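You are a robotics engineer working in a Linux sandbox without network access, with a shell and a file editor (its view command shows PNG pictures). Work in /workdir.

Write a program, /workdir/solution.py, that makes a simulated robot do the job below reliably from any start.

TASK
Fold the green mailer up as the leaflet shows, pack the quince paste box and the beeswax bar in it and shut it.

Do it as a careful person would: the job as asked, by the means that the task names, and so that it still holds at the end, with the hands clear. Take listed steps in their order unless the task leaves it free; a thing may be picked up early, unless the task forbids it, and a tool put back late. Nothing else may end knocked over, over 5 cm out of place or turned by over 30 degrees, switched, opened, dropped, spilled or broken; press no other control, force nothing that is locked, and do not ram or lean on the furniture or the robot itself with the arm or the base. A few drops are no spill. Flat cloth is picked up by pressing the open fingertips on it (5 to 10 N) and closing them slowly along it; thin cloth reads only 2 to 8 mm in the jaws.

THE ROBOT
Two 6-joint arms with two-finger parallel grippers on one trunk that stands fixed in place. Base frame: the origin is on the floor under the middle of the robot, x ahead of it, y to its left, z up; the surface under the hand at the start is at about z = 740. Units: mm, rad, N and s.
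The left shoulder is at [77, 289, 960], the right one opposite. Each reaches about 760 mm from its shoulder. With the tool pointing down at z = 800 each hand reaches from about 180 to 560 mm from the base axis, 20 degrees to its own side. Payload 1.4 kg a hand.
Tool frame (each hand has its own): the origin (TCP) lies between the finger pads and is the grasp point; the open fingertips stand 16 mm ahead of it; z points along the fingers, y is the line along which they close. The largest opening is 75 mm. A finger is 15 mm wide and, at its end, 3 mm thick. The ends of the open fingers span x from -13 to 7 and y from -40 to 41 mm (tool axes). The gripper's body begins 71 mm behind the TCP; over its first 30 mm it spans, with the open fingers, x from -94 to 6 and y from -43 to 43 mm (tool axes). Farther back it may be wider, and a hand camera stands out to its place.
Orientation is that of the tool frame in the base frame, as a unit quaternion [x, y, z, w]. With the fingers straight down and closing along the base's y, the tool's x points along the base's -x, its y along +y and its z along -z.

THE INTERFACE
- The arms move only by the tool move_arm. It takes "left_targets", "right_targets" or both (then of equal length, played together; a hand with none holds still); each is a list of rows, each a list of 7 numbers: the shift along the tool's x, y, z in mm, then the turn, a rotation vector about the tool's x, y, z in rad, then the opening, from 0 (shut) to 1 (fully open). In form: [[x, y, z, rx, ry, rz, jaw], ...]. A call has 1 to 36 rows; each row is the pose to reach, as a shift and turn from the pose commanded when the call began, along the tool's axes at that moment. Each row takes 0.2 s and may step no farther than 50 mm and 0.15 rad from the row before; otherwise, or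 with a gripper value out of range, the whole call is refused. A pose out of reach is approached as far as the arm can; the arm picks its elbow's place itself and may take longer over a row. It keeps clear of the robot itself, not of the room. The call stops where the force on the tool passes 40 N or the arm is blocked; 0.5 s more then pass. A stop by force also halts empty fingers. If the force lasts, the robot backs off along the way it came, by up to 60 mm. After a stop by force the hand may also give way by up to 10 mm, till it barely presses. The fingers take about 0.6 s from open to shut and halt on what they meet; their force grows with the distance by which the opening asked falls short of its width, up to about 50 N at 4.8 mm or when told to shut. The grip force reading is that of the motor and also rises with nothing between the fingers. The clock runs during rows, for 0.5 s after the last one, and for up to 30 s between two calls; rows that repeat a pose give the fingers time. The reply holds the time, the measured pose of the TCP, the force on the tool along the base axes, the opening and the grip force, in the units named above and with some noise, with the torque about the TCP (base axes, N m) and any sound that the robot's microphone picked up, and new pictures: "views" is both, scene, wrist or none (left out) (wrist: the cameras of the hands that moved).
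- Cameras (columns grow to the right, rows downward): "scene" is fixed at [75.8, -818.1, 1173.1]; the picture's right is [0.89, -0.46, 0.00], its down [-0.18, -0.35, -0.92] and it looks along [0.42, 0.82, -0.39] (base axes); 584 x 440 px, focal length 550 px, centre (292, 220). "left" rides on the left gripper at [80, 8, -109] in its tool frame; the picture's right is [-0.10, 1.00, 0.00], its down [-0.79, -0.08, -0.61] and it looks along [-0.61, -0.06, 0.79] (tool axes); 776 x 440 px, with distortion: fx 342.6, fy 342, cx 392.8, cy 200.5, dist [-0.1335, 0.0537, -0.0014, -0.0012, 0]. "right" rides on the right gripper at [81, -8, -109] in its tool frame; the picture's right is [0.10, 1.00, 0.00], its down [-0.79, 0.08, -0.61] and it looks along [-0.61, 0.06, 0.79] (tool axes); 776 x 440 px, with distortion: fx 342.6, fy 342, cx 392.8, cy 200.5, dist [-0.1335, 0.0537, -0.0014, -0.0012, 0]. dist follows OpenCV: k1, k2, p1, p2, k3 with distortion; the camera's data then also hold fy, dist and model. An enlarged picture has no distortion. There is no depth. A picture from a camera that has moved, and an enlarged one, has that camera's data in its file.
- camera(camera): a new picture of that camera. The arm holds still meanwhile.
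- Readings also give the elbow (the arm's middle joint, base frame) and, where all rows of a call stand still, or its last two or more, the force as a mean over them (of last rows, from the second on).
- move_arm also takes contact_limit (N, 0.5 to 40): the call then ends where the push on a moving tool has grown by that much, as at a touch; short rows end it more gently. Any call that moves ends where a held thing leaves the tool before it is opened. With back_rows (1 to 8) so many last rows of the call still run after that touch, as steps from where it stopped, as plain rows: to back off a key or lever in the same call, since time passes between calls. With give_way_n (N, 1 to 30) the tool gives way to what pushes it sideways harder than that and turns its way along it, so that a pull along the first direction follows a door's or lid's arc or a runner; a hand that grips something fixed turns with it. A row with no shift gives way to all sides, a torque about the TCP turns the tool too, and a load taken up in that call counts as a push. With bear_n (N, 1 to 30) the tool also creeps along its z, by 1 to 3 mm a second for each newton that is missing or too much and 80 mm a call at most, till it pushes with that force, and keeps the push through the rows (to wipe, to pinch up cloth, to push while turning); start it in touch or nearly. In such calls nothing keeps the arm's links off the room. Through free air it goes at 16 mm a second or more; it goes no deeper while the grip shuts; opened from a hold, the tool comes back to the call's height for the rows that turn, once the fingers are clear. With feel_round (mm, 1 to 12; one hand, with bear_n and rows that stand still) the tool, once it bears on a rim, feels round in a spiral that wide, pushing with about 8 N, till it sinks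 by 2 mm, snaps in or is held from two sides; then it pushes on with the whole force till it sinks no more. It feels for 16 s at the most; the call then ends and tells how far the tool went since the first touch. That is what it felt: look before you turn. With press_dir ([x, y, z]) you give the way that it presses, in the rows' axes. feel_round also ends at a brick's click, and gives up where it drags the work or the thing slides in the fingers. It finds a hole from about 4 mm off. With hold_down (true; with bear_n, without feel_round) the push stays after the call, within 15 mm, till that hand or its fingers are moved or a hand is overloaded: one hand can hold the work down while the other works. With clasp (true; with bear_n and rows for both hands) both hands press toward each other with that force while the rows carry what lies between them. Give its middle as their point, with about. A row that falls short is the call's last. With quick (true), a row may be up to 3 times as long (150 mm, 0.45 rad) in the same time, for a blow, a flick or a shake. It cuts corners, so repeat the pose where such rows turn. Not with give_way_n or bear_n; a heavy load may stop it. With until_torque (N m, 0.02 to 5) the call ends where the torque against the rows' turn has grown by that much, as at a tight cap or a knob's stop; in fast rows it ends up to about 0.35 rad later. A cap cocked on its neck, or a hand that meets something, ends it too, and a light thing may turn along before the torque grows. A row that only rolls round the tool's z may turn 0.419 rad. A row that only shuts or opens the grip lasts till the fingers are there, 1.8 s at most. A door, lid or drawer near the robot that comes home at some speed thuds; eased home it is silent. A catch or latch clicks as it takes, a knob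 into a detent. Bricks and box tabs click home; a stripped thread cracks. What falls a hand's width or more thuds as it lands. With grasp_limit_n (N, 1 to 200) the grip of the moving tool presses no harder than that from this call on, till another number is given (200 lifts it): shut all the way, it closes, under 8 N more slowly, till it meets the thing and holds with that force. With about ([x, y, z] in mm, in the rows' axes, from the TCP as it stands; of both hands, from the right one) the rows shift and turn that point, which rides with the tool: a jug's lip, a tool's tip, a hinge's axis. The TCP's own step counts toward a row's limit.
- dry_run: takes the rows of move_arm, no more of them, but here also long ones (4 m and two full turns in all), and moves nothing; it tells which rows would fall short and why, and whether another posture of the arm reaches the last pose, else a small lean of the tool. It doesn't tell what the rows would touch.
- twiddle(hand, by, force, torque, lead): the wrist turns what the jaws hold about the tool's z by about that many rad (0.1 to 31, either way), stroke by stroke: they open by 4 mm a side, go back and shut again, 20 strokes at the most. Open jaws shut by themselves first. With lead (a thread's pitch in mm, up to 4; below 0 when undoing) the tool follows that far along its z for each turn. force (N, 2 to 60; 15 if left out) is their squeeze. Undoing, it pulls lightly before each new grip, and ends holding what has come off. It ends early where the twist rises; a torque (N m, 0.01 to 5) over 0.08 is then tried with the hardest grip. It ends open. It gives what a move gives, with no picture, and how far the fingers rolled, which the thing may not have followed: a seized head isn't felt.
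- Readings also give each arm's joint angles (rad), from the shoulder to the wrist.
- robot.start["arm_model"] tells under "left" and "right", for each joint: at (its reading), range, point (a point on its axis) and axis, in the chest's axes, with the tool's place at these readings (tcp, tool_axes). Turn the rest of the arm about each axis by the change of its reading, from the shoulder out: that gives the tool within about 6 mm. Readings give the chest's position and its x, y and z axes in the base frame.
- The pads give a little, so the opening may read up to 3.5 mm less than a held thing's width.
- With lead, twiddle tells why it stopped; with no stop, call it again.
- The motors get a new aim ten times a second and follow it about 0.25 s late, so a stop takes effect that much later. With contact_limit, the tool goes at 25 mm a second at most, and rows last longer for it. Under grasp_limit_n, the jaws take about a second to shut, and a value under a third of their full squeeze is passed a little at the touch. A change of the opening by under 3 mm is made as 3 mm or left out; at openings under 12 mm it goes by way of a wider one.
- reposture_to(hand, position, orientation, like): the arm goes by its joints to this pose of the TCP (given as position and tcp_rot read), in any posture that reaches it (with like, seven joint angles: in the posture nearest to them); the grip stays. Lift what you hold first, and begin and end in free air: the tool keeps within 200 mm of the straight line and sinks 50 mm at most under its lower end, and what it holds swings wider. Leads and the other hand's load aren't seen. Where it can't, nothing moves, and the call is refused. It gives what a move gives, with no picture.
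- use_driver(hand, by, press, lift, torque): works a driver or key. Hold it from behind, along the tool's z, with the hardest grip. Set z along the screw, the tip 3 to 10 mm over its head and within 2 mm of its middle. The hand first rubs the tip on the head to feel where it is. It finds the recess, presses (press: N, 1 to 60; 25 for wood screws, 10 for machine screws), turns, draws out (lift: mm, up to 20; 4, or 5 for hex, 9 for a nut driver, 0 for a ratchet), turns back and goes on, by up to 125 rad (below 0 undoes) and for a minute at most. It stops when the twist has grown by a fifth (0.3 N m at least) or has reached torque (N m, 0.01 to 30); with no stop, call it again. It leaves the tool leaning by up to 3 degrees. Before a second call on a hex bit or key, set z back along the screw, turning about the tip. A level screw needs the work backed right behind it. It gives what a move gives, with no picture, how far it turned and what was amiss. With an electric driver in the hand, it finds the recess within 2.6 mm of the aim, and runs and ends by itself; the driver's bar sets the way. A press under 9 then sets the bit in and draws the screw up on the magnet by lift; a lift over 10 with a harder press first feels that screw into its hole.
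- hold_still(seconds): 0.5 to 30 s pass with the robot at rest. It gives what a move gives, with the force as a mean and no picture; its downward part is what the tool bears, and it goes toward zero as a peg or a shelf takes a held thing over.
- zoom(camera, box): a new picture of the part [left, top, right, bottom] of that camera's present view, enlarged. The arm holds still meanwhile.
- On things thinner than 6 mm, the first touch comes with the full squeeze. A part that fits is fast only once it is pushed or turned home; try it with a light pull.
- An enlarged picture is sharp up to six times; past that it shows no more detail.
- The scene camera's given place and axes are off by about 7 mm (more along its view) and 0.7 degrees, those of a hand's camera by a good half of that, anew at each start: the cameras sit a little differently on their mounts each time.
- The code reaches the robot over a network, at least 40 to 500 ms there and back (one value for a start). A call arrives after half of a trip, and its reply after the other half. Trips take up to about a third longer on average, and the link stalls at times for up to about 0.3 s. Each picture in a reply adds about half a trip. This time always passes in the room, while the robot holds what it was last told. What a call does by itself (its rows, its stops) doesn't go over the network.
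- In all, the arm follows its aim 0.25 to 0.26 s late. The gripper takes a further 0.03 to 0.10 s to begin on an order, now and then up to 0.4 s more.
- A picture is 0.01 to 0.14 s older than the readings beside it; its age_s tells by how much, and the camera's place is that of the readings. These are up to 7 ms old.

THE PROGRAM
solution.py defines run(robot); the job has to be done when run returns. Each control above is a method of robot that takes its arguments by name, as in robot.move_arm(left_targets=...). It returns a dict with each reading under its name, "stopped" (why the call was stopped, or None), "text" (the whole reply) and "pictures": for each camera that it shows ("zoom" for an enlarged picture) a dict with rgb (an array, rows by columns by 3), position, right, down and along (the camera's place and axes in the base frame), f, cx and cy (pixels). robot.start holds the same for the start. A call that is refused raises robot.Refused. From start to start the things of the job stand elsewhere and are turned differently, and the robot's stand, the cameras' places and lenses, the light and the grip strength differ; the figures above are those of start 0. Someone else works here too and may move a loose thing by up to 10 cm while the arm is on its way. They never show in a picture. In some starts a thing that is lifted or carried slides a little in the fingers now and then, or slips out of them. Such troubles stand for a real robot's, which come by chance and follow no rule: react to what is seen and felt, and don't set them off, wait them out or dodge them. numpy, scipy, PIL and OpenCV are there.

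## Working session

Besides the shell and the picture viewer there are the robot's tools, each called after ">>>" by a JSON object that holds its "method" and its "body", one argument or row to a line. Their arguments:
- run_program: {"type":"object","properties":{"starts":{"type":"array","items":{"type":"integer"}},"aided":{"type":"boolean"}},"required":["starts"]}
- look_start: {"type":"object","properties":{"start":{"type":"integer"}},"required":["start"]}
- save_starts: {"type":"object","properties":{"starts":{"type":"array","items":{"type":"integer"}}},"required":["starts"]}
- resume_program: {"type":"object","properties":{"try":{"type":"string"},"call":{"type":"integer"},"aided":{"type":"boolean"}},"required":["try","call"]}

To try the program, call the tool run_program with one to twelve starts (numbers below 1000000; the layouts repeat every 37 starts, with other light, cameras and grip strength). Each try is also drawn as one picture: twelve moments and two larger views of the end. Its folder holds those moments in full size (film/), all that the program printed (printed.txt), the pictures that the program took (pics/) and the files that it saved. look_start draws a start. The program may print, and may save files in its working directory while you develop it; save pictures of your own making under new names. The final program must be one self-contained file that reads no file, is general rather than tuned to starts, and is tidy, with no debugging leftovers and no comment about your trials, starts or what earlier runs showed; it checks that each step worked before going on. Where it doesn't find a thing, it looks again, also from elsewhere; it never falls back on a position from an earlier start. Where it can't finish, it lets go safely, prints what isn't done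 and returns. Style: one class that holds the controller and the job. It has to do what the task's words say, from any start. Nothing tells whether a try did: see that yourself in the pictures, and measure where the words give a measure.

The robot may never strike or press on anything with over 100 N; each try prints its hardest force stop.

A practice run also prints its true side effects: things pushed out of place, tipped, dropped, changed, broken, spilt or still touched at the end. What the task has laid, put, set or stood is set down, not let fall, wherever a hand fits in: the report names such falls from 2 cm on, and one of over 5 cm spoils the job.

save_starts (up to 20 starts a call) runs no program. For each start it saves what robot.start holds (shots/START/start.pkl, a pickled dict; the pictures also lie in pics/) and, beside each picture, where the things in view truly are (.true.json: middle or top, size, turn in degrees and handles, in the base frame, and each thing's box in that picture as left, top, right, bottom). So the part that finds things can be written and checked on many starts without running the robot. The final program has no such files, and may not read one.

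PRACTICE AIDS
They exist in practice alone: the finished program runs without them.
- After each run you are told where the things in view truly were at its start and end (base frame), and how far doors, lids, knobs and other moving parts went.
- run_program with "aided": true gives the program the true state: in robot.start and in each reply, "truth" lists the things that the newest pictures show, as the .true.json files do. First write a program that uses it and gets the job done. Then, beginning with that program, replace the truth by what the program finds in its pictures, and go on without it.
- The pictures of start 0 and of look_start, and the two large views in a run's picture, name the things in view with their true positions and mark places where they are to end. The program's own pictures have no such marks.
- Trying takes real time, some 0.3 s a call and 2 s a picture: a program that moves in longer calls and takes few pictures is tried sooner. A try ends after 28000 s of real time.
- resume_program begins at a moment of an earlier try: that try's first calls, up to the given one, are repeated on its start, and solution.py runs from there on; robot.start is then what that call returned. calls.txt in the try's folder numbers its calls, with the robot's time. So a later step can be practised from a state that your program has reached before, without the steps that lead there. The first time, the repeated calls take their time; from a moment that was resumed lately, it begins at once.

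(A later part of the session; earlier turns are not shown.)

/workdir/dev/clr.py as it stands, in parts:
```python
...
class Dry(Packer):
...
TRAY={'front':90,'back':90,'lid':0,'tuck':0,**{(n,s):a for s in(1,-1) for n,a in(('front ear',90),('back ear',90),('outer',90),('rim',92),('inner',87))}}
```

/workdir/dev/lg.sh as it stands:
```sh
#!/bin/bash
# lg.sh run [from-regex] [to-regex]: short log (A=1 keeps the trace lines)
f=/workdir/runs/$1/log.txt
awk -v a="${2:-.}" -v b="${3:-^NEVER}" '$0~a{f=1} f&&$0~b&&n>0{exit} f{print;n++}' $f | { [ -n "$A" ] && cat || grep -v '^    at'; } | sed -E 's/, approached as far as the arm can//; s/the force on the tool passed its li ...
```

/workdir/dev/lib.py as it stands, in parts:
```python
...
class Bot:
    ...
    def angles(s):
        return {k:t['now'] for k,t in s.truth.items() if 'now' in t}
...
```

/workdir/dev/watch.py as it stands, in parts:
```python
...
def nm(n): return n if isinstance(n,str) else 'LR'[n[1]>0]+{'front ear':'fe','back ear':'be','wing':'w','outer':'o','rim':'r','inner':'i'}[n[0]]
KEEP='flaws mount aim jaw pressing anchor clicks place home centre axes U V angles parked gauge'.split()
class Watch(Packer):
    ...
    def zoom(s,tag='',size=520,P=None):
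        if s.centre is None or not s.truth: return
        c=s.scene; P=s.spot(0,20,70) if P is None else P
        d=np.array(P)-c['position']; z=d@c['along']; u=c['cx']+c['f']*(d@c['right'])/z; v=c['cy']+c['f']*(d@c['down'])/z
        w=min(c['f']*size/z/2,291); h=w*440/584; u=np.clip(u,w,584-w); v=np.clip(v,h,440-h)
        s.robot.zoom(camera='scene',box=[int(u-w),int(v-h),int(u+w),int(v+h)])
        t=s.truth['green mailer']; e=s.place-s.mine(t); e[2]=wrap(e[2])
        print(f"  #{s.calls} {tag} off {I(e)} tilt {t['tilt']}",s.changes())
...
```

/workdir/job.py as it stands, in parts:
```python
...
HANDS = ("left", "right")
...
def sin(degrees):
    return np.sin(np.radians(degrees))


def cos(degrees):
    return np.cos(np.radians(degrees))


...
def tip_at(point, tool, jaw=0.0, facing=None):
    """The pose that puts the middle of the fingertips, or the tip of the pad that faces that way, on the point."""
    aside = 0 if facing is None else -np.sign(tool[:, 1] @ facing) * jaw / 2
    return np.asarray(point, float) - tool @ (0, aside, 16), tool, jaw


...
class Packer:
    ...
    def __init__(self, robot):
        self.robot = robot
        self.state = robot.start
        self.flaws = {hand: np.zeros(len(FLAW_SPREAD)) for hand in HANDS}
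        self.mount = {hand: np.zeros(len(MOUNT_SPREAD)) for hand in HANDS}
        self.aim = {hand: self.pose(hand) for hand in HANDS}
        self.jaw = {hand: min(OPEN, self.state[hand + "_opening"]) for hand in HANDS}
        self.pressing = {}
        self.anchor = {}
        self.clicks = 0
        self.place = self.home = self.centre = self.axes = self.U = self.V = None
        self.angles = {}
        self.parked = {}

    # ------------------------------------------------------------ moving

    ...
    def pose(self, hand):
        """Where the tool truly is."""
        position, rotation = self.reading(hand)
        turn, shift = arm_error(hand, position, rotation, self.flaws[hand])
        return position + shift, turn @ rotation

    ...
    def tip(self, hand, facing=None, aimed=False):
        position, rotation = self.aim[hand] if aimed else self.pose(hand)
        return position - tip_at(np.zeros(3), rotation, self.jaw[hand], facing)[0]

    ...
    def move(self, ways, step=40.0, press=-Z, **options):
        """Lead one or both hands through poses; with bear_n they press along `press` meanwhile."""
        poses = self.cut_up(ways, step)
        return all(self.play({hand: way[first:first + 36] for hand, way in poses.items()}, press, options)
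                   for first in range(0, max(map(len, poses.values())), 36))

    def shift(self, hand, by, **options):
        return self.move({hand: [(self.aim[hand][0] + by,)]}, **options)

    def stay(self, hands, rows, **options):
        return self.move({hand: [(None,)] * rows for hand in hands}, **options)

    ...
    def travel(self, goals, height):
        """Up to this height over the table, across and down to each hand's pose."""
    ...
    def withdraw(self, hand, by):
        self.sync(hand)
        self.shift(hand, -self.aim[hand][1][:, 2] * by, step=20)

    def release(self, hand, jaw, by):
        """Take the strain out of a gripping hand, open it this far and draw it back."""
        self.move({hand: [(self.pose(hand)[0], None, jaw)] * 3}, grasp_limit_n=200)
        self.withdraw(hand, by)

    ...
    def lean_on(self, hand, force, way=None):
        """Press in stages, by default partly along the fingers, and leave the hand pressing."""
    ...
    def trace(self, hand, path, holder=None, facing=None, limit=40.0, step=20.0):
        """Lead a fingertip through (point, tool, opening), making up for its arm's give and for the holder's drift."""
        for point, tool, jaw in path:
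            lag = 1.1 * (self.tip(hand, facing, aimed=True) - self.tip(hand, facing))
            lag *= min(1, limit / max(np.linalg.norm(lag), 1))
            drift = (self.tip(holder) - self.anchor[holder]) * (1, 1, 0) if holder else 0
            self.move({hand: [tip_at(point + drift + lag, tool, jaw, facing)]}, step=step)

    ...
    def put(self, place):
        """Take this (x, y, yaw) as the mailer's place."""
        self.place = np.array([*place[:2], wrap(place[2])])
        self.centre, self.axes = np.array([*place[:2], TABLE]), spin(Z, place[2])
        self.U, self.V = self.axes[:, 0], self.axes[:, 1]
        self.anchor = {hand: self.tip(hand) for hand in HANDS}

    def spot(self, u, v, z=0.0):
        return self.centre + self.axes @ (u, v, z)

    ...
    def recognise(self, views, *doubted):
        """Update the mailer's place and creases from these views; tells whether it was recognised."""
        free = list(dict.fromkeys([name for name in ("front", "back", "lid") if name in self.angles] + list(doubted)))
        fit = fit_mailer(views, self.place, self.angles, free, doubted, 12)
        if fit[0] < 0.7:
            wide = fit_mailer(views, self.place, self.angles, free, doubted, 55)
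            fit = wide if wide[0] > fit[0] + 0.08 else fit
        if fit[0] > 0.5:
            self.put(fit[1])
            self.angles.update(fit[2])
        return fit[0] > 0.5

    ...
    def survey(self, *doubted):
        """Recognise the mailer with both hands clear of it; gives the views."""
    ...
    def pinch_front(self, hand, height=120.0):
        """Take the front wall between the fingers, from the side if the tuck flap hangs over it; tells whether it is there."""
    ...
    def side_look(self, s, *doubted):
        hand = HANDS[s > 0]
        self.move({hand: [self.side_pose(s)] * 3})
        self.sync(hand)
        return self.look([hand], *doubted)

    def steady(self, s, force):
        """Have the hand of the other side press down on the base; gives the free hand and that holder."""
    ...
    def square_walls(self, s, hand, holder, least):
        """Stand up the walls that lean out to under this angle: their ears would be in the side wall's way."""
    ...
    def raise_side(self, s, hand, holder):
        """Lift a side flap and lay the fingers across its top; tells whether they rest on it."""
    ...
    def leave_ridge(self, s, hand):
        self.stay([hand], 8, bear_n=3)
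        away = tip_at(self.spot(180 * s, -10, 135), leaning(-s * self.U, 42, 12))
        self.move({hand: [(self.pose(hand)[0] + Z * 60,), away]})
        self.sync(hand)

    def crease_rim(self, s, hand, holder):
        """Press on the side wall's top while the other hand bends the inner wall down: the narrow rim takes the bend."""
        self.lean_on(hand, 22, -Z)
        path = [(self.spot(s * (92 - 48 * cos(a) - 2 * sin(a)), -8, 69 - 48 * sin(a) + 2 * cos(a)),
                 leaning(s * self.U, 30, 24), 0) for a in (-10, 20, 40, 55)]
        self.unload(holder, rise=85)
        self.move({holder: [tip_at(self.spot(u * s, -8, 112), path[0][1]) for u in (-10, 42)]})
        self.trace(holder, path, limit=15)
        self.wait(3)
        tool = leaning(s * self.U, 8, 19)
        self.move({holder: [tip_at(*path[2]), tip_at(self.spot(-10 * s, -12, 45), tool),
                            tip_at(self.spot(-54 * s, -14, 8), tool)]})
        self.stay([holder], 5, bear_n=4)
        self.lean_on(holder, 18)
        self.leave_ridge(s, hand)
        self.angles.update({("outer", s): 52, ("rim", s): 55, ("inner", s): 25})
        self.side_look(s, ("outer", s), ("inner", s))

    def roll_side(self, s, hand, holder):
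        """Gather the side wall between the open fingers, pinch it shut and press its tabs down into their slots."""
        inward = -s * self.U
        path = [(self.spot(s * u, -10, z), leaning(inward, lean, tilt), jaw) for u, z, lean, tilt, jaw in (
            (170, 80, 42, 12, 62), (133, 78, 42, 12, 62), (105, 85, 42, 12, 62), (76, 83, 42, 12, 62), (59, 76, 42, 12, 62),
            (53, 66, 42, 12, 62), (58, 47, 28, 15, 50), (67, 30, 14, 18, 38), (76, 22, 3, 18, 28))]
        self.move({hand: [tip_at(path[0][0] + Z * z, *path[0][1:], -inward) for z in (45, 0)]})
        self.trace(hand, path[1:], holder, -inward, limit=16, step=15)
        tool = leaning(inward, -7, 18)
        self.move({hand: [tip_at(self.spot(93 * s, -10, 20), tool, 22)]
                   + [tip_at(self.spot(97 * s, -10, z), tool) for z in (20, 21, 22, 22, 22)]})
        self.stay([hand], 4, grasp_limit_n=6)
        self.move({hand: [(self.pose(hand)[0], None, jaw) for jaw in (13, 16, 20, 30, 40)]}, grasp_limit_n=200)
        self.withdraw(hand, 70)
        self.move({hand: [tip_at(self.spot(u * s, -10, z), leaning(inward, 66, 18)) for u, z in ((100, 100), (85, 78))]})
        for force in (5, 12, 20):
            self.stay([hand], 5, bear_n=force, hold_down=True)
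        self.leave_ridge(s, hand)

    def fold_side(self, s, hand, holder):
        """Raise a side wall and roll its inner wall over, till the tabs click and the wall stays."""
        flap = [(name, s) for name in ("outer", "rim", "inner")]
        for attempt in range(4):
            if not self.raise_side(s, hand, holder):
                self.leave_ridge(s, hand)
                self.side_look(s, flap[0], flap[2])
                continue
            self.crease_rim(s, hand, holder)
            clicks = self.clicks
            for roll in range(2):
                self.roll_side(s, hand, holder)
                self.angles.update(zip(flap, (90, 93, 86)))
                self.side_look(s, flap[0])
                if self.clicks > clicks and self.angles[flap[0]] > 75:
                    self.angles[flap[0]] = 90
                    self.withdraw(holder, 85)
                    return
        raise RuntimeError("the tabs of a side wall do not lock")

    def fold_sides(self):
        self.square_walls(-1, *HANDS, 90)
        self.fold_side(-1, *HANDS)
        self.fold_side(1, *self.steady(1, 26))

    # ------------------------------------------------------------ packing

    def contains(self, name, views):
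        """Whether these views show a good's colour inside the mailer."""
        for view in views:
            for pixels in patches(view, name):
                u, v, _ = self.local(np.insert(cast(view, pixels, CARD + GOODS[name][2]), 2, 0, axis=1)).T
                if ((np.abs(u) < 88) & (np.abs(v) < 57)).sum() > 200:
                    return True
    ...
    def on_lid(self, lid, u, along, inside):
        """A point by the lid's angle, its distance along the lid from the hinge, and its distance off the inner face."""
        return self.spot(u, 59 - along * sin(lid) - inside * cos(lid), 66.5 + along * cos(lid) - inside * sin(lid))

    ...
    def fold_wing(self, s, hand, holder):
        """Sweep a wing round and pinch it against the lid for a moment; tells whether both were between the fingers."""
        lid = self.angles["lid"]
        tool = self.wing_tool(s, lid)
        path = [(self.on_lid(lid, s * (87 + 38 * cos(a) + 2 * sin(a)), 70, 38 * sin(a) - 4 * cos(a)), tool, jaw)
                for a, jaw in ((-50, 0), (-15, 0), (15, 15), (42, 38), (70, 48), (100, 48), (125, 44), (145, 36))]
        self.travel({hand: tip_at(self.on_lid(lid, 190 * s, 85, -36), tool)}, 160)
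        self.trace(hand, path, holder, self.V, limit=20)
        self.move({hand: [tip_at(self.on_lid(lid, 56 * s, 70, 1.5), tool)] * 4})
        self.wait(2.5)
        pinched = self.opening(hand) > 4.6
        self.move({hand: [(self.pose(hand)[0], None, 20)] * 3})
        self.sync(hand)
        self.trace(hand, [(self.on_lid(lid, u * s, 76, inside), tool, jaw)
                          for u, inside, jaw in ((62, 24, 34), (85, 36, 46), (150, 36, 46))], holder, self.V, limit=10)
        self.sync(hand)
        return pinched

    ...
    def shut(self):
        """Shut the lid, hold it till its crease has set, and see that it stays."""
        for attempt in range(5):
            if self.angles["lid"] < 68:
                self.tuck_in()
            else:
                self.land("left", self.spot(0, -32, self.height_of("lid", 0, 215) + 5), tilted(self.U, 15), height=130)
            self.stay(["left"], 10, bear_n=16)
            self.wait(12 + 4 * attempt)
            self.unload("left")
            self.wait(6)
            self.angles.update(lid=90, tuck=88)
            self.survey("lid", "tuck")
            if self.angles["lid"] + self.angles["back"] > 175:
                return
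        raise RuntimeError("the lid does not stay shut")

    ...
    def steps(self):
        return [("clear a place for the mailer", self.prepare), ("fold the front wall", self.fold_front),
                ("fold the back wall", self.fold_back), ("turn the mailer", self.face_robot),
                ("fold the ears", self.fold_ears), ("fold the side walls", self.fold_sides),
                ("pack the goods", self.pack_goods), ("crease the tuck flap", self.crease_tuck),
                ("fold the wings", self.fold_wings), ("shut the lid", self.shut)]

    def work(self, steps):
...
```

```bash
cd /workdir; dev/lg.sh 065_start3 'fold_sides' | grep -E 'look|====|#' | cut -c1-150 | head -90; echo; dev/lg.sh 064_start2 'fold_sides' 'fold_wings' | grep -E 'look|====|#' | cut -c1-150 | head -60
```

```text
==== fold_sides  call 245 t354
==== stand_up -1 -1 left right call 245 t354
==== stand_up -1 1 left right call 252 t368
  look16 l [0.8] [420,-2,-90] err [3,4,0] front=89(89) back=88(88) lid=-3(-3) | back=88 lid=-3 Lw=-2 front=89
==== fold_side -1 left right call 261 t383
==== raise_side -1 left right call 261 t383
  look17 l [0.83] [429,-7,-95] err [3,4,0] front=88(89) back=89(90) lid=-0(-1) Lo=0(0) Li=5(7) | lid=-1 Lw=1 Li=7
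  #283 raise_side off [1,10,0] Lbe=90 Lo=90 Lr=22 Lfe=90 Li=31
==== crease_rim -1 left right call 283 t417
  #293 traced off [1,10,0] Lr=99 Li=54
  look18 l [0.7] [430,-14,-95] err [2,2,0] front=88(88) back=87(88) lid=2(-1) Lo=55(52) Li=31(29) | Lo=52 Lr=58 Lfe=88 Li=29
==== roll_side -1 left right call 303 t446
  #313 traced off [0,3,1] back=86 Lo=89 Lr=98 Lfe=90 Li=63
  look19 l [0.65,0.62] [433,-15,-97] err [2,2,0] front=87(88) back=80(86) lid=7(-1) Lo=88(52) | Lo=52 Lr=53 Lfe=88
==== roll_side -1 left right call 325 t479
  #335 traced off [2,2,0] Lo=89 Lr=76 Lfe=89 Li=86
  look20 l [0.66,0.66] [436,-16,-97] err [2,2,0] front=87(88) back=78(85) lid=10(-1) Lo=88(52) | Lbe=86 Lo=52 Lr=54 Lfe=88 Li=61
==== raise_side -1 left right call 347 t512
  look21 l [0.84] [445,-22,-103] err [1,2,0] front=87(88) back=79(89) lid=14(-1) Lo=50(50) Li=12(61) | back=89 Lo=50
  #372 raise_side off [0,2,0] Li=64
==== crease_rim -1 left right call 372 t550
  #382 traced off [0,2,0] Lbe=101 Lo=53 Lr=46 Lfe=102 Li=74
  look22 l [0.57,0.57] [445,-19,-103] err [0,4,0] front=87(88) back=81(89) lid=11(-1) Lo=55(52) Li=25(66) | Lbe=88 Lr=48 Lfe=88 Li=66
==== roll_side -1 left right call 392 t579
  #402 traced off [-1,5,1] back=86 Lo=89 Lr=74 Lfe=89 Li=89
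  look23 l [0.6,0.6] [447,-21,-105] err [0,3,0] front=87(88) back=84(88) lid=6(-1) Lo=91(90) | back=88 Lbe=90 Lr=93 Li=86
==== steady 1 26 call 415 t615
  look24 r+l [0.84] [447,-22,-104] err [1,2,0] front=88(88) back=88(88) lid=-1(-1) | 
  look25 l+r [0.82] [449,-23,-105] err [3,2,0] front=88(88) back=88(88) lid=-1(-1) | 
==== swing_home  call 422 t623
  look26 r+l [0.69,0.69] [453,-23,-105] err [6,2,-1] front=83(88) back=92(88) lid=-9(-1) | 
  look27 l+r [0.85] [413,-3,-90] err [2,2,1] front=89(89) back=88(88) lid=-1(-1) | 
  look28 r+l [0.84] [411,-4,-90] err [0,1,1] front=91(89) back=87(88) lid=1(-1) | 
==== fold_side 1 right left call 450 t663
==== raise_side 1 right left call 450 t663
  look29 r [0.88] [420,-3,-86] err [0,0,0] front=89(89) back=89(89) lid=2(-1) Ro=0(0) Ri=8(8) | Ri=8
  #475 raise_side off [-2,-5,-1] lid=1 Ro=90 Ri=27 Rfe=90 Rr=19
==== crease_rim 1 right left call 475 t700
  #485 traced off [-2,-5,-1] Ri=50 Rr=99
  look30 r [0.8] [421,5,-85] err [-1,2,0] front=88(89) back=93(89) lid=-6(1) Ro=53(52) Ri=28(27) | Ro=52 Ri=27 Rfe=88 Rr=58
==== roll_side 1 right left call 495 t728
  #505 traced off [-6,-2,-4] Ro=89 Ri=60 Rfe=90 Rr=98
  look31 r [0.84] [426,8,-82] err [-1,2,0] front=88(89) back=96(89) lid=-10(-1) Ro=90(90) | lid=-1 Ri=86 Rr=93
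==== pack_goods  call 518 t764
  look32 l+r [0.9] [431,8,-82] err [3,2,1] front=88(89) back=90(89) lid=-2(-1) | 
==== swing_home  call 522 t767
  look33 l+r [0.79] [429,6,-81] err [2,0,1] front=89(89) back=90(89) lid=-3(-1) | 
  look34 l+r [0.78] [412,4,-89] err [4,3,1] front=87(90) back=90(89) lid=-2(-0) | back=89
==== pack quince paste box -30 call 541 t792
  look35 l+r [0.78] [409,4,-90] err [2,3,0] front=88(90) back=91(89) lid=-2(-0) | 
==== pack beeswax bar 30 call 561 t820
  look36 l+r [0.81] [413,3,-91] err [5,2,-1] front=88(90) back=91(89) lid=-3(-0) | 
==== crease_tuck  call 581 t847
  look37 l+r [0.86] [410,4,-90] err [3,3,1] front=88(90) back=90(89) lid=-2(-2) tuck=-2(-0) | 
  look38 l [0.81] [416,2,-90] err [5,0,0] front=89(90) back=89(89) lid=25(24) | lid=24
==== bend_tuck  call 594 t865
  #603 traced off [4,0,-1] tuck=110
  look39 l+r [0.81] [420,3,-89] err [4,3,1] front=88(90) back=90(90) lid=-4(-4) tuck=56(57) | lid=-4 tuck=57
==== fold_wings  call 612 t889
  look40 r+l [0.77] [422,3,-90] err [6,4,1] front=89(90) back=95(90) lid=-11(-4) | 
  look41 l [0.83] [429,8,-90] err [4,2,0] front=89(90) back=89(90) lid=-2(-4) | 
==== fold_wing -1 left right call 623 t904
  #633 traced off [4,0,0] back=91 lid=24 tuck=50 Lw=13
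  #640 traced off [4,-1,0] lid=5 Lw=1
  #641 fold_wing off [4,-1,0] 
  look42 l+r [0.85] [428,9,-88] err [3,2,0] front=88(90) back=95(91) lid=-4(4) | 
==== swing_home  call 647 t937
  look43 l+r [0.74] [428,8,-88] err [2,0,1] front=90(90) back=96(91) lid=-5(4) | 
  look44 l+r [0.74] [412,4,-89] err [5,3,1] front=87(90) back=96(91) lid=-5(4) | 
  look45 r+l [0.61,0.6] [409,4,-91] err [2,4,0] front=93(90) back=96(91) lid=-6(4) | 
  look46 l [0.75] [415,8,-90] err [4,2,0] front=89(90) back=95(91) lid=-4(4) | 
==== fold_wing -1 left right call 677 t977
  #687 traced off [4,-1,0] lid=24 Lw=11
  #694 traced off [4,-3,0] lid=5 Lw=1
  #695 fold_wing off [4,-3,0] 
  look47 l+r [0.86] [418,9,-87] err [3,2,1] front=88(90) back=95(91) lid=-5(5) | 
  look48 r+l [0.67,0.69] [415,9,-88] err [1,3,0] front=92(90) back=95(91) lid=-6(4) | 
  look49 l [0.75] [421,14,-88] err [4,1,0] front=89(90) back=95(91) lid=-4(4) | 
==== fold_wing -1 left right call 712 t1026
  #722 traced off [4,-1,0] lid=23 Lw=12
  #729 traced off [4,-2,-1] lid=5 Lw=1
  #730 fold_wing off [4,-2,-1] 
  look50 l+r [0.85] [421,16,-86] err [3,2,0] front=88(90) back=95(91) lid=-4(4) | 
==== swing_home  call 736 t1059
  look51 l+r [0.78] [421,14,-86] err [3,0,0] front=88(90) back=95(91) lid=-3(4) | 
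  look52 l+r [0.76] [412,2,-89] err [4,3,1] front=87(90) back=96(91) lid=-5(4) | 
  look53 r+l [0.61,0.61] [410,3,-90] err [1,3,0] front=93(90) back=96(91) lid=-6(4) | 
  look54 l [0.75] [416,8,-90] err [4,2,0] front=90(90) back=95(91) lid=-4(4) | 
==== fold_wing -1 left right call 766 t1101
  #776 traced off [4,0,0] lid=23 Lw=11

==== fold_sides  call 204 t308
==== stand_up -1 -1 left right call 204 t308
==== stand_up -1 1 left right call 211 t322
  look15 l [0.76] [417,6,-91] err [1,4,0] front=92(92) back=92(90) lid=-7(-4) | front=92 Lfe=87 back=90 Lbe=87 Lw=-2
==== fold_side -1 left right call 220 t336
==== raise_side -1 left right call 220 t336
  look16 l [0.91] [426,0,-95] err [1,2,-1] front=92(92) back=91(91) lid=-0(-4) Lo=-1(0) Li=6(5) | Lw=1 Li=5
  #245 raise_side off [-1,9,0] Lfe=90 Lo=90 Lr=27 Lbe=90 Li=26
==== crease_rim -1 left right call 245 t374
  #255 traced off [-1,9,0] Lr=99 Li=57
  look17 l [0.63,0.61] [428,-5,-96] err [0,3,0] front=90(91) back=89(90) lid=1(-2) Lo=55(52) Li=30(31) | Lo=52 Lr=58 Li=31
==== roll_side -1 left right call 265 t403
  #275 traced off [-3,6,2] Lo=89 Lr=98 back=86 Li=64
  look18 l [0.61,0.62] [432,-6,-98] err [0,4,-1] front=90(91) back=84(88) lid=5(-2) Lo=92(90) | Lr=93 back=88 lid=-2 Li=86
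==== steady 1 26 call 288 t441
  look19 r+l [0.84] [432,-9,-98] err [0,1,0] front=91(91) back=88(88) lid=-1(-2) | 
==== fold_side 1 right left call 297 t453
==== raise_side 1 right left call 297 t453
  look20 r [0.85] [433,-10,-97] err [1,-1,0] front=90(91) back=89(88) lid=-3(-2) Ro=3(2) Ri=17(17) | Ro=2 Rr=2 Ri=17
  #319 raise_side off [0,0,0] front=91 Ro=88 Rr=58 Ri=38
==== crease_rim 1 right left call 319 t487
  #329 traced off [0,0,0] Ro=90 Rr=99 Ri=42
  look21 r [0.85] [434,-10,-97] err [0,0,0] front=89(91) back=88(88) lid=-1(-2) Ro=53(52) Ri=25(21) | Ro=52 Rr=58 Ri=21
==== roll_side 1 right left call 339 t515
  #349 traced off [-2,0,-1] Ro=90 Rw=-2 Rr=99 Ri=60
  look22 r [0.87] [437,-8,-96] err [0,1,0] front=89(91) back=88(89) lid=-3(-6) Ro=90(90) | Rr=93 Ri=86 lid=-6
==== pack_goods  call 362 t552
  look23 l+r [0.91] [439,-8,-96] err [2,1,0] front=89(91) back=90(89) lid=-7(-6) | Rbe=90
==== swing_home  call 366 t555
  look24 r+l [0.8] [438,-3,-97] err [1,6,-1] front=92(91) back=89(89) lid=-6(-6) | 
  look25 l+r [0.9] [410,-6,-90] err [1,2,0] front=89(90) back=90(89) lid=-5(-5) | 
==== pack quince paste box -30 call 385 t580
  look26 l+r [0.8] [410,-7,-90] err [2,1,-1] front=87(90) back=92(89) lid=-7(-5) | 
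==== pack beeswax bar 30 call 405 t610
  look27 l+r [0.79] [411,-8,-90] err [2,0,-1] front=90(90) back=89(89) lid=-6(-5) | 
```

```bash
cd /workdir; cp job.py dev/job_065.py; python3 - <<'E'
import re
s=open('job.py').read()
def rep(a,b):
    global s
    assert s.count(a)==1,(s.count(a),a)
    s=s.replace(a,b)
rep('''        self.angles = {}
        self.parked = {}
''','''        self.angles = {}
        self.loose = ("front", "back", "lid")
        self.parked = {}
''')
rep('''[name for name in ("front", "back", "lid") if name in self.angles]''','''[name for name in self.loose if name in self.angles]''')
rep('''    def spot(self, u, v, z=0.0):
''','''    def follow(self, holder):
        """Move the mailer's place by as much as it has dragged the hand that holds it."""
        self.put(self.place + (self.tip(holder) - self.anchor[holder]) * (1, 1, 0))

    def spot(self, u, v, z=0.0):
''')
rep('''        self.lean_on(hand, 22, -Z)
        path''','''        self.lean_on(hand, 22, -Z)
        self.follow(holder)
        path''')
rep('''        self.stay([hand], 4, grasp_limit_n=6)
        self.move({hand: [(self.pose(hand)[0], None, jaw) for jaw in (13,''','''        self.stay([hand], 6, grasp_limit_n=6)
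        self.shift(hand, -Z * 6.5, step=3)
        self.move({hand: [(self.pose(hand)[0], None, jaw) for jaw in (13,''')
a=s.index('    def fold_side(self, s, hand, holder):'); b=s.index('    # ------------------------------------------------------------ packing')
s=s[:a]+'''    def lock_side(self, s, hand, holder):
        """Roll the inner wall over till the tabs click and the side wall stays up."""
        clicks = self.clicks
        for attempt in range(5):
            self.roll_side(s, hand, holder)
            if self.clicks > clicks:
                self.angles.update({("outer", s): 90, ("rim", s): 93, ("inner", s): 86})
            self.side_look(s, ("outer", s))
            if self.clicks > clicks and self.angles["outer", s] > 75:
                self.angles["outer", s] = 90
                self.withdraw(holder, 85)
                return
        raise RuntimeError("the tabs of a side wall do not lock")

    def fold_side(self, s, hand, holder):
        for attempt in range(4):
            if self.raise_side(s, hand, holder):
                self.crease_rim(s, hand, holder)
                self.lock_side(s, hand, holder)
                return
            self.leave_ridge(s, hand)
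            self.side_look(s, ("outer", s), ("inner", s))
        raise RuntimeError("a side wall does not come up")

    def fold_sides(self):
        self.square_walls(-1, *HANDS, 90)
        self.fold_side(-1, *HANDS)
        self.fold_side(1, *self.steady(1, 26))
        self.angles.update(front=90, back=90)
        self.loose = ("lid",)

'''+s[b:]
rep('''        path = [(self.on_lid(lid, s * (87 + 38 * cos(a) + 2 * sin(a)), 70, 38 * sin(a) - 4 * cos(a)), tool, jaw)
                for a, jaw in ((-50, 0), (-15, 0), (15, 15), (42, 38), (70, 48), (100, 48), (125, 44), (145, 36))]
        self.travel({hand: tip_at(self.on_lid(lid, 190 * s, 85, -36), tool)}, 160)
        self.trace(hand, path, holder, self.V, limit=20)
        self.move({hand: [tip_at(self.on_lid(lid, 56 * s, 70, 1.5), tool)] * 4})
''','''        path = [(self.on_lid(lid, s * (87 + 38 * cos(a) + 2 * sin(a)), np.interp(a, (60, 125), (38, 56)),
                             38 * sin(a) - 4 * cos(a)), tool, jaw)
                for a, jaw in ((-50, 0), (-15, 0), (15, 15), (42, 38), (70, 48), (100, 48), (125, 44), (145, 36))]
        self.travel({hand: tip_at(self.on_lid(lid, 190 * s, 60, -36), tool)}, 160)
        self.trace(hand, path, holder, self.V, limit=20)
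        self.follow(holder)
        self.move({hand: [tip_at(self.on_lid(lid, 56 * s, 56, 1.5), tool)] * 4})
''')
rep('''self.on_lid(lid, u * s, 76, inside)''','''self.on_lid(lid, u * s, 62, inside)''')
rep('''if self.angles["lid"] + self.angles["back"] > 175:''','''if self.angles["lid"] > 86:''')
open('job.py','w').write(s)
w=open('dev/watch.py').read()
w=w.replace("angles parked gauge","angles loose parked gauge")
open('dev/watch.py','w').write(w)
E
cat dev/t_c1.py | head -40; cat dev/clr.py; cat dev/t_fake.py | head -50
```

```text
from clr import *
import clr
j=Dry((412,0,-90),{**TRAY,'tuck':50,'lid':3,('wing',1):97,('wing',-1):97})
j.survey(); j.dense=True
c0=clr.check; clr.check=lambda *a:c0(*a,lim=22)
for h in HANDS: j.pinch_front(h); j.release(h,50,60); j.survey()
j.angles['lid']=3; j.put((425,10,-97)); j.swing_home(); j.survey()
"""Runs steps of job.Packer on a stand-in robot and prints clearances between the arms and the box along the way."""
import sys; sys.path.insert(0,'/workdir'); sys.path.insert(0,'/workdir/dev')
import pickle, job
from job import *
import hand as H
from scipy.spatial import cKDTree
from watch import nm
def cloud(j,s=3):
    o={}
    for (n,(*_,c)),R,t in zip(NET.items(),*folded(j.place,j.angles)):
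        c=np.array(c,'f'); g=np.array([(u,v,1.5) for u in np.arange(c[:,0].min(),c[:,0].max()+.1,s) for v in np.arange(c[:,1].min(),c[:,1].max()+.1,s) if cv2.pointPolygonTest(c,(u,v),False)>=0])
        o[nm(n)]=g@R.T+t
    return o
def check(j,tag,h,pose,other=None,lim=14):
    p,R,jaw=pose; A,m=H.arm(h,p,R,jaw/75); B=cloud(j); out=[]
    if other: B.update({'O'+k:v for k,v in H.arm(other[0],other[1][0],other[1][1],other[1][2]/75)[0].items()})
    for n,P in B.items():
        T=cKDTree(P); d={k:T.query(v)[0].min() for k,v in A.items()}; k=min(d,key=d.get)
        if d[k]<(lim if n[0]!='O' else 30): out.append(f"{k}-{n} {d[k]:.0f}")
    print(tag,h[0],np.round(j.local(p+R[:,2]*16)).astype(int),f"slack {slack(h,p,R):.2f} maxx {max(v[:,0].max() for v in A.values()):.0f}",'; '.join(out))
class Dry(Packer):
    def __init__(s,place,angles):
        s.aim={h:(np.array([340,330*SIDE[h],900.]),tilted(X,10)) for h in HANDS}; s.jaw={h:75 for h in HANDS}
        s.pressing={}; s.clicks=0; s.put(place); s.home=np.array(place,float); s.angles=dict(angles)
    def pose(s,h): return s.aim[h]
    def opening(s,h): return max(s.jaw[h],5)
    def wait(s,t): pass
    def recognise(s,v,*d): return True
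    def view(s,h): return None
    def play(s,poses,press,options):
        f=sys._getframe(); names=[]
        while f: names.append(f.f_code.co_name); f=f.f_back
        tag='/'.join([n for n in names if n not in('play','<genexpr>','move','<module>')][:2])
        for h,w in poses.items():
            o=HANDS[h=='left']
            if np.linalg.norm(w[-1][0]-s.aim[h][0])>1:
                for p in (w[::3] if 'travel' in tag and s.dense else [])+[w[-1]]: check(s,tag,h,p,(o,(*s.aim[o],s.jaw[o])))
            s.aim[h],s.jaw[h]=w[-1][:2],w[-1][2]
        return True
    dense=False
TRAY={'front':90,'back':90,'lid':0,'tuck':0,**{(n,s):a for s in(1,-1) for n,a in(('front ear',90),('back ear',90),('outer',90),('rim',92),('inner',87))}}
import sys,pickle,numpy as np
sys.path.insert(0,'/workdir')
import job
from job import *
st=pickle.load(open('/workdir/shots/2/start.pkl','rb'))
class Fake:
    class Refused(Exception): pass
    def __init__(s):
        s.start=dict(st); s.s=dict(st,stopped=None,text=''); s.n=0; s.rows=0; s.pics=0; s.grip=None; s.worst=[]
    def move_arm(s,**k):
        s.n+=1; s.s=dict(s.s,text='click')
        L=[len(k[h+'_targets']) for h in HANDS if h+'_targets' in k]; assert len(set(L))==1 and L[0]<=36,L; s.rows+=L[0]
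        for h in HANDS:
            r=k.get(h+'_targets')
            if not r: continue
            r=np.array(r); assert np.isfinite(r).all()
            d=np.diff(np.vstack([np.zeros(7),r]),axis=0); R=Rotation.from_rotvec(np.vstack([np.zeros(3),r[:,3:6]]))
            assert np.linalg.norm(d[:,:3],axis=1).max()<50 and (R[:-1].inv()*R[1:]).magnitude().max()<0.15,(np.linalg.norm(d[:,:3],axis=1).max(),(R[:-1].inv()*R[1:]).magnitude().max())
            R0=Rotation.from_quat(s.s[h+'_tcp_rot']); p0=np.array(s.s[h+'_position'])
            m=min(slack(h,p0+R0.apply(x[:3]),(R0*Rotation.from_rotvec(x[3:6])).as_matrix()) for x in r)
            if m<-0.03:
                f=sys._getframe(); names=[]
                while f: names.append(f.f_code.co_name); f=f.f_back
                print('   slack',h,round(m,2),[n for n in names if n not in('move_arm','play','<genexpr>','move','<module>','work','run')])
            s.s[h+'_position']=(p0+R0.apply(r[-1,:3])).tolist(); s.s[h+'_tcp_rot']=(R0*Rotation.from_rotvec(r[-1,3:6])).as_quat().tolist()
            s.s[h+'_opening']=max(r[-1,6]*75,5)
        return s.s
    def hold_still(s,seconds): s.rows+=seconds*5; return s.s
    def camera(s,camera): s.pics+=1; return dict(s.s,pictures=st['pictures'])
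class T(Packer):
    def calibrate(s):
        s.put(s.P0); return [],True
    def recognise(s,views,*d):
        if getattr(s,'dragged',0): s.put(s.home); s.dragged=0
        if 'tuck' in d and 'wing' in str(s.angles): s.angles.setdefault('tuck',0)
        for k in d: s.angles.setdefault(k,0)
        if getattr(s,'bent',0) and s.angles['tuck']==0: s.angles['tuck']=50
        if d==('lid','tuck') and s.angles['lid']==10: s.angles['lid']=20
        return True
    def bend_tuck(s): super().bend_tuck(); s.bent=1
    def drag(s): super().drag(); s.dragged=1
    def view(s,h): s.robot.pics+=1; return None
    def holds(s,h,n): return True
    def contains(s,*a): return True
    def raise_side(s,*a): super().raise_side(*a); return True
    def find_good(s,name,views=()): return G[name],20.
G={'quince paste box':np.array([400,250,740.]),'beeswax bar':np.array([420,-300,740.])}
cur=[None]
def sg(views,name,floor=0):
    return (1,cur[0] if cur[0] is not None else G[name],cur[1])
```

```bash
cd /workdir/dev; cat > t_c2.py <<'E'
from clr import *
import clr
j=Dry((415,0,-90),{**TRAY,'tuck':55,'lid':0,('wing',1):0,('wing',-1):0})
j.survey()
c0=clr.check; clr.check=lambda *a:c0(*a,lim=16)
for s in (-1,1):
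    hand,holder=HANDS[::-s]
    j.angles['wing',s]=90
    j.pinch_front(holder); j.side_look(s); j.fold_wing(s,hand,holder); j.release(holder,50,60); j.survey()
E
python3 t_c2.py | grep -v -E 'spread_out' | cut -c1-170; cd ..; python3 dev/t_fake.py | tail -20
```

```text
travel/pinch_front r [ 93 -61  90] slack 0.63 maxx 443 
trace/pinch_front r [ 67 -61  72] slack 0.66 maxx 442 f2-Rr 12; f2-Ri 11
trace/pinch_front r [ 23 -61  41] slack 0.72 maxx 437 f2-Rr 12; f2-Ri 12
side_look l [-205  -50  100] slack 0.74 maxx 494 
travel/fold_wing l [-190   95  126] slack 0.43 maxx 599 
trace/fold_wing l [-417  102  104] slack -0.57 maxx 565 
trace/fold_wing l [-430   84  104] slack -0.52 maxx 547 
trace/fold_wing l [-431   72  104] slack -0.47 maxx 535 
trace/fold_wing l [-424   67  104] slack -0.47 maxx 530 
trace/fold_wing l [-409   60  107] slack -0.46 maxx 524 
trace/fold_wing l [-389   56  116] slack -0.30 maxx 554 
trace/fold_wing l [-374   59  122] slack -0.22 maxx 556 
trace/fold_wing l [-364   63  122] slack -0.19 maxx 561 
fold_wing l [-56  58 122] slack -0.22 maxx 567 f1-lid 2; f1-Lw 1
trace/fold_wing l [-62  52 128] slack -0.24 maxx 561 f2-lid 10; f1-Lw 1
trace/fold_wing l [-85  46 128] slack -0.38 maxx 556 f2-lid 10; f1-Lw 1
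trace/fold_wing l [-150   46  128] slack -0.55 maxx 520 
shift/withdraw r [379 -72  75] slack 0.65 maxx 442 
travel/pinch_front l [-93 -61  90] slack -0.42 maxx 452 
trace/pinch_front l [-67 -61  72] slack -0.36 maxx 451 f1-Lo 15; f1-Lr 11; f1-Li 13
trace/pinch_front l [-23 -61  41] slack -0.23 maxx 449 f1-Lo 15; f1-Lr 12; f1-Li 13
side_look r [205 -50 100] slack 0.93 maxx 501 
travel/fold_wing r [190  95 126] slack -0.23 maxx 605 
trace/fold_wing r [144 -22 104] slack -0.46 maxx 478 
trace/fold_wing r [157 -40 104] slack -0.46 maxx 460 
trace/fold_wing r [158 -52 104] slack -0.47 maxx 447 
trace/fold_wing r [151 -57 104] slack -0.50 maxx 441 
trace/fold_wing r [136 -64 107] slack -0.53 maxx 432 
trace/fold_wing r [116 -68 116] slack -0.56 maxx 426 
trace/fold_wing r [101 -65 122] slack -0.58 maxx 428 
trace/fold_wing r [ 91 -61 122] slack -0.58 maxx 432 
fold_wing r [ 56  58 122] slack -0.58 maxx 438 f1-lid 2; f2-Rw 1
trace/fold_wing r [ 62  52 128] slack -0.58 maxx 433 f1-lid 10; f2-Rw 1
trace/fold_wing r [ 85  46 128] slack -0.56 maxx 428 f1-lid 10; f2-Rw 1
trace/fold_wing r [150  46 128] slack -0.45 maxx 434 
shift/withdraw l [-106   52   75] slack -0.37 maxx 452 f2-Lw 16; f2-Lo 12; f2-Lr 13
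clear a place for the mailer 27 calls 44 s 6 pics
fold the front wall 57 calls 91 s 10 pics
fold the back wall 87 calls 158 s 15 pics
turn the mailer 102 calls 185 s 19 pics
fold the ears 155 calls 276 s 25 pics
fold the side walls 288 calls 500 s 34 pics
pack the goods 320 calls 553 s 46 pics
crease the tuck flap 345 calls 596 s 51 pics
fold the wings 397 calls 684 s 61 pics
shut the lid 424 calls 748 s 64 pics
clear a place for the mailer 27 calls 44 s 6 pics
fold the front wall 57 calls 91 s 10 pics
fold the back wall 87 calls 158 s 15 pics
turn the mailer 102 calls 185 s 19 pics
fold the ears 155 calls 275 s 25 pics
fold the side walls 288 calls 500 s 34 pics
pack the goods 320 calls 553 s 46 pics
crease the tuck flap 345 calls 595 s 51 pics
fold the wings 397 calls 684 s 61 pics
shut the lid 424 calls 748 s 64 pics
```

```bash
cd /workdir/dev; sed -i 's/j.pinch_front(holder); j.side_look/j.pinch_front(holder); j.lean_on(holder,14,-Z); j.side_look/' t_c2.py; python3 t_c2.py | grep -v -E 'spread_out' | cut -c1-170
```

```text
travel/pinch_front r [ 93 -61  90] slack 0.63 maxx 443 
trace/pinch_front r [ 67 -61  72] slack 0.66 maxx 442 f2-Rr 12; f2-Ri 11
trace/pinch_front r [ 23 -61  41] slack 0.72 maxx 437 f2-Rr 12; f2-Ri 12
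side_look l [-205  -50  100] slack 0.74 maxx 494 
travel/fold_wing l [-190   95  126] slack 0.43 maxx 599 
trace/fold_wing l [-110   91  104] slack 0.42 maxx 593 
trace/fold_wing l [-123   73  104] slack 0.47 maxx 573 
trace/fold_wing l [-124   61  104] slack 0.47 maxx 561 
trace/fold_wing l [-117   56  104] slack 0.44 maxx 557 
trace/fold_wing l [-102   49  107] slack 0.38 maxx 551 f1-Lw 11
trace/fold_wing l [-82  45 116] slack 0.30 maxx 549 f2-lid 10; f1-Lw 1
trace/fold_wing l [-67  48 122] slack 0.24 maxx 552 f2-lid 11; f1-Lw 1
trace/fold_wing l [-57  52 122] slack 0.21 maxx 557 f2-lid 11; f1-Lw 0
fold_wing l [-56  58 122] slack 0.21 maxx 562 f1-lid 2; f1-Lw 1
trace/fold_wing l [-62  52 128] slack 0.23 maxx 557 f2-lid 10; f1-Lw 1
trace/fold_wing l [-85  46 128] slack 0.31 maxx 550 f2-lid 10; f1-Lw 1
trace/fold_wing l [-150   46  128] slack 0.57 maxx 548 
shift/withdraw r [ 72 -61  75] slack 0.65 maxx 442 f2-Rr 12; f2-Ri 12
travel/pinch_front l [-93 -61  90] slack 0.63 maxx 444 
trace/pinch_front l [-67 -61  72] slack 0.66 maxx 442 f1-Lo 15; f1-Lr 11; f1-Li 13
trace/pinch_front l [-23 -61  41] slack 0.72 maxx 437 f1-Lo 15; f1-Lr 12; f1-Li 13
side_look r [205 -50 100] slack 0.74 maxx 494 
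travel/fold_wing r [190  95 126] slack 0.43 maxx 599 
trace/fold_wing r [110  91 104] slack 0.42 maxx 593 
trace/fold_wing r [123  73 104] slack 0.47 maxx 573 
trace/fold_wing r [124  61 104] slack 0.47 maxx 561 
trace/fold_wing r [117  56 104] slack 0.44 maxx 557 
trace/fold_wing r [102  49 107] slack 0.38 maxx 551 f2-Rw 11
trace/fold_wing r [ 82  45 116] slack 0.30 maxx 549 f1-lid 10; f2-Rw 1
trace/fold_wing r [ 67  48 122] slack 0.24 maxx 552 f1-lid 11; f2-Rw 1
trace/fold_wing r [ 57  52 122] slack 0.21 maxx 557 f1-lid 11; f2-Rw 1
fold_wing r [ 56  58 122] slack 0.21 maxx 562 f1-lid 2; f2-Rw 1
trace/fold_wing r [ 62  52 128] slack 0.23 maxx 557 f1-lid 10; f2-Rw 1
trace/fold_wing r [ 85  46 128] slack 0.31 maxx 550 f1-lid 10; f2-Rw 1
trace/fold_wing r [150  46 128] slack 0.57 maxx 548 
shift/withdraw l [-72 -61  75] slack 0.65 maxx 442 f1-Lo 15; f1-Lr 12; f1-Li 13
```

```bash
cd /workdir; cat > solution.py <<'E'
import sys
sys.path.insert(0,'/workdir/dev')
from watch import *
def run(robot):
    j=Watch(robot,('065_start3',303)); j.ZOOM_TRACE={'fold_wing','tuck_in','bend_tuck','roll_side'}
    def rest_of_sides():
        j.lock_side(-1,'left','right'); j.fold_side(1,*j.steady(1,26))
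        j.angles.update(front=90,back=90); j.loose=('lid',)
    j.work([('sides',rest_of_sides)]+j.steps()[6:]); j.zoom('end')
E
```

```text
(no output)
```

>>> {"method": "resume_program", "body": {
  "try": "065_start3",
  "call": 303,
  "aided": true
}}

```text
start 3: the program ran to its end; ended at 981 s after 359 calls; force stops 0; side effects: none; picture: runs/067_start3/film.png
truly, at the start (base frame, mm): green mailer middle [312.0, -161.0, 741.0], turned -142.0 degrees; quince paste box middle [434.0, 173.0, 749.0], turned -82.0 degrees; green mailer inside top [315.0, -164.0, 743.0], turned -142.0 degrees; beeswax bar middle [228.0, -406.0, 749.0], turned 163.0 degrees; green mailer right back ear middle [273.0, -306.0, 741.0], turned to 0.0 degrees (shut 90.0, open 0.0); green mailer back wall middle [369.0, -233.0, 741.0], turned to -0.0 degrees (shut 90.0, open 0.0); green mailer right lid wing middle [337.0, -372.0, 741.0], turned to 0.0 degrees (shut 90.0, open 0.0); green mailer lid middle [424.0, -303.0, 741.0], turned to -0.0 degrees (shut 90.0, open 0.0); green mailer right outer wall middle [209.0, -242.0, 741.0], turned to -0.0 degrees (shut 90.0, open 0.0); green mailer right inner wall middle [153.0, -286.0, 741.0], turned to 0.0 degrees (shut 90.0, open 0.0); green mailer tuck flap middle [478.0, -371.0, 741.0], turned to -0.0 degrees (shut 90.0, open 0.0); green mailer left back ear middle [463.0, -156.0, 741.0], turned to 0.0 degrees (shut 90.0, open 0.0); green mailer left lid wing middle [512.0, -235.0, 741.0], turned to 0.0 degrees (shut 90.0, open 0.0); green mailer front wall middle [256.0, -89.0, 741.0], turned to 0.0 degrees (shut 90.0, open 0.0); green mailer left outer wall middle [415.0, -80.0, 741.0], turned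 to -0.0 degrees (shut 90.0, open 0.0); green mailer left wall top middle [443.0, -57.0, 741.0], turned to 0.0 degrees (shut 90.0, open 0.0)
truly, at the end (base frame, mm): green mailer middle [411.0, 2.0, 741.0], turned -93.0 degrees; green mailer right wall top middle [405.0, -93.0, 806.0], turned to 93.2 degrees (shut 90.0, open 0.0); green mailer left wall top middle [416.0, 97.0, 806.0], turned to 92.0 degrees (shut 90.0, open 0.0); green mailer right outer wall middle [405.0, -96.0, 774.0], turned to 89.6 degrees (shut 90.0, open 0.0); green mailer left outer wall middle [416.0, 101.0, 774.0], turned to 89.6 degrees (shut 90.0, open 0.0); green mailer right inner wall middle [406.0, -89.0, 774.0], turned to 86.1 degrees (shut 90.0, open 0.0); green mailer left inner wall middle [416.0, 94.0, 774.0], turned to 87.4 degrees (shut 90.0, open 0.0); green mailer right lid wing middle [407.0, -81.0, 780.0], turned to 99.0 degrees (shut 90.0, open 0.0); green mailer left lid wing middle [417.0, 85.0, 780.0], turned to 98.7 degrees (shut 90.0, open 0.0); green mailer front wall middle [352.0, 6.0, 774.0], turned to 89.4 degrees (shut 90.0, open 0.0); green mailer tuck flap middle [355.0, 6.0, 773.0], turned to 88.1 degrees (shut 90.0, open 0.0); green mailer lid middle [411.0, 2.0, 804.0], turned to 91.5 degrees (shut 90.0, open 0.0); green mailer back wall middle [469.0, -1.0, 774.0], turned to 90.8 degrees (shut 90.0, open 0.0); notebook middle [740.0, 370.0, 746.0], turned -96.0 degrees
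truly, parts that move: green mailer right back ear turns from 90 (shut) to 0 (open) degrees: 0 at the start, 0 to 90.2 on the way, 89.5 at the end; green mailer back wall turns from 90 (shut) to 0 (open) degrees: -0 at the start, -0 to 91.2 on the way, 90.8 at the end; green mailer right lid wing turns from 90 (shut) to 0 (open) degrees: 0 at the start, -0.8 to 172 on the way, 99 at the end; green mailer lid turns from 90 (shut) to 0 (open) degrees: -0 at the start, -9.2 to 91.5 on the way, 91.5 at the end; green mailer right outer wall turns from 90 (shut) to 0 (open) degrees: -0 at the start, -0 to 90.5 on the way, 89.6 at the end; green mailer right inner wall turns from 90 (shut) to 0 (open) degrees: 0 at the start, -0.2 to 111.7 on the way, 86.1 at the end; green mailer tuck flap turns from 90 (shut) to 0 (open) degrees: -0 at the start, -0.1 to 115.2 on the way, 88.1 at the end; green mailer left back ear turns from 90 (shut) to 0 (open) degrees: 0 at the start, 0 to 90.2 on the way, 89.5 at the end
```

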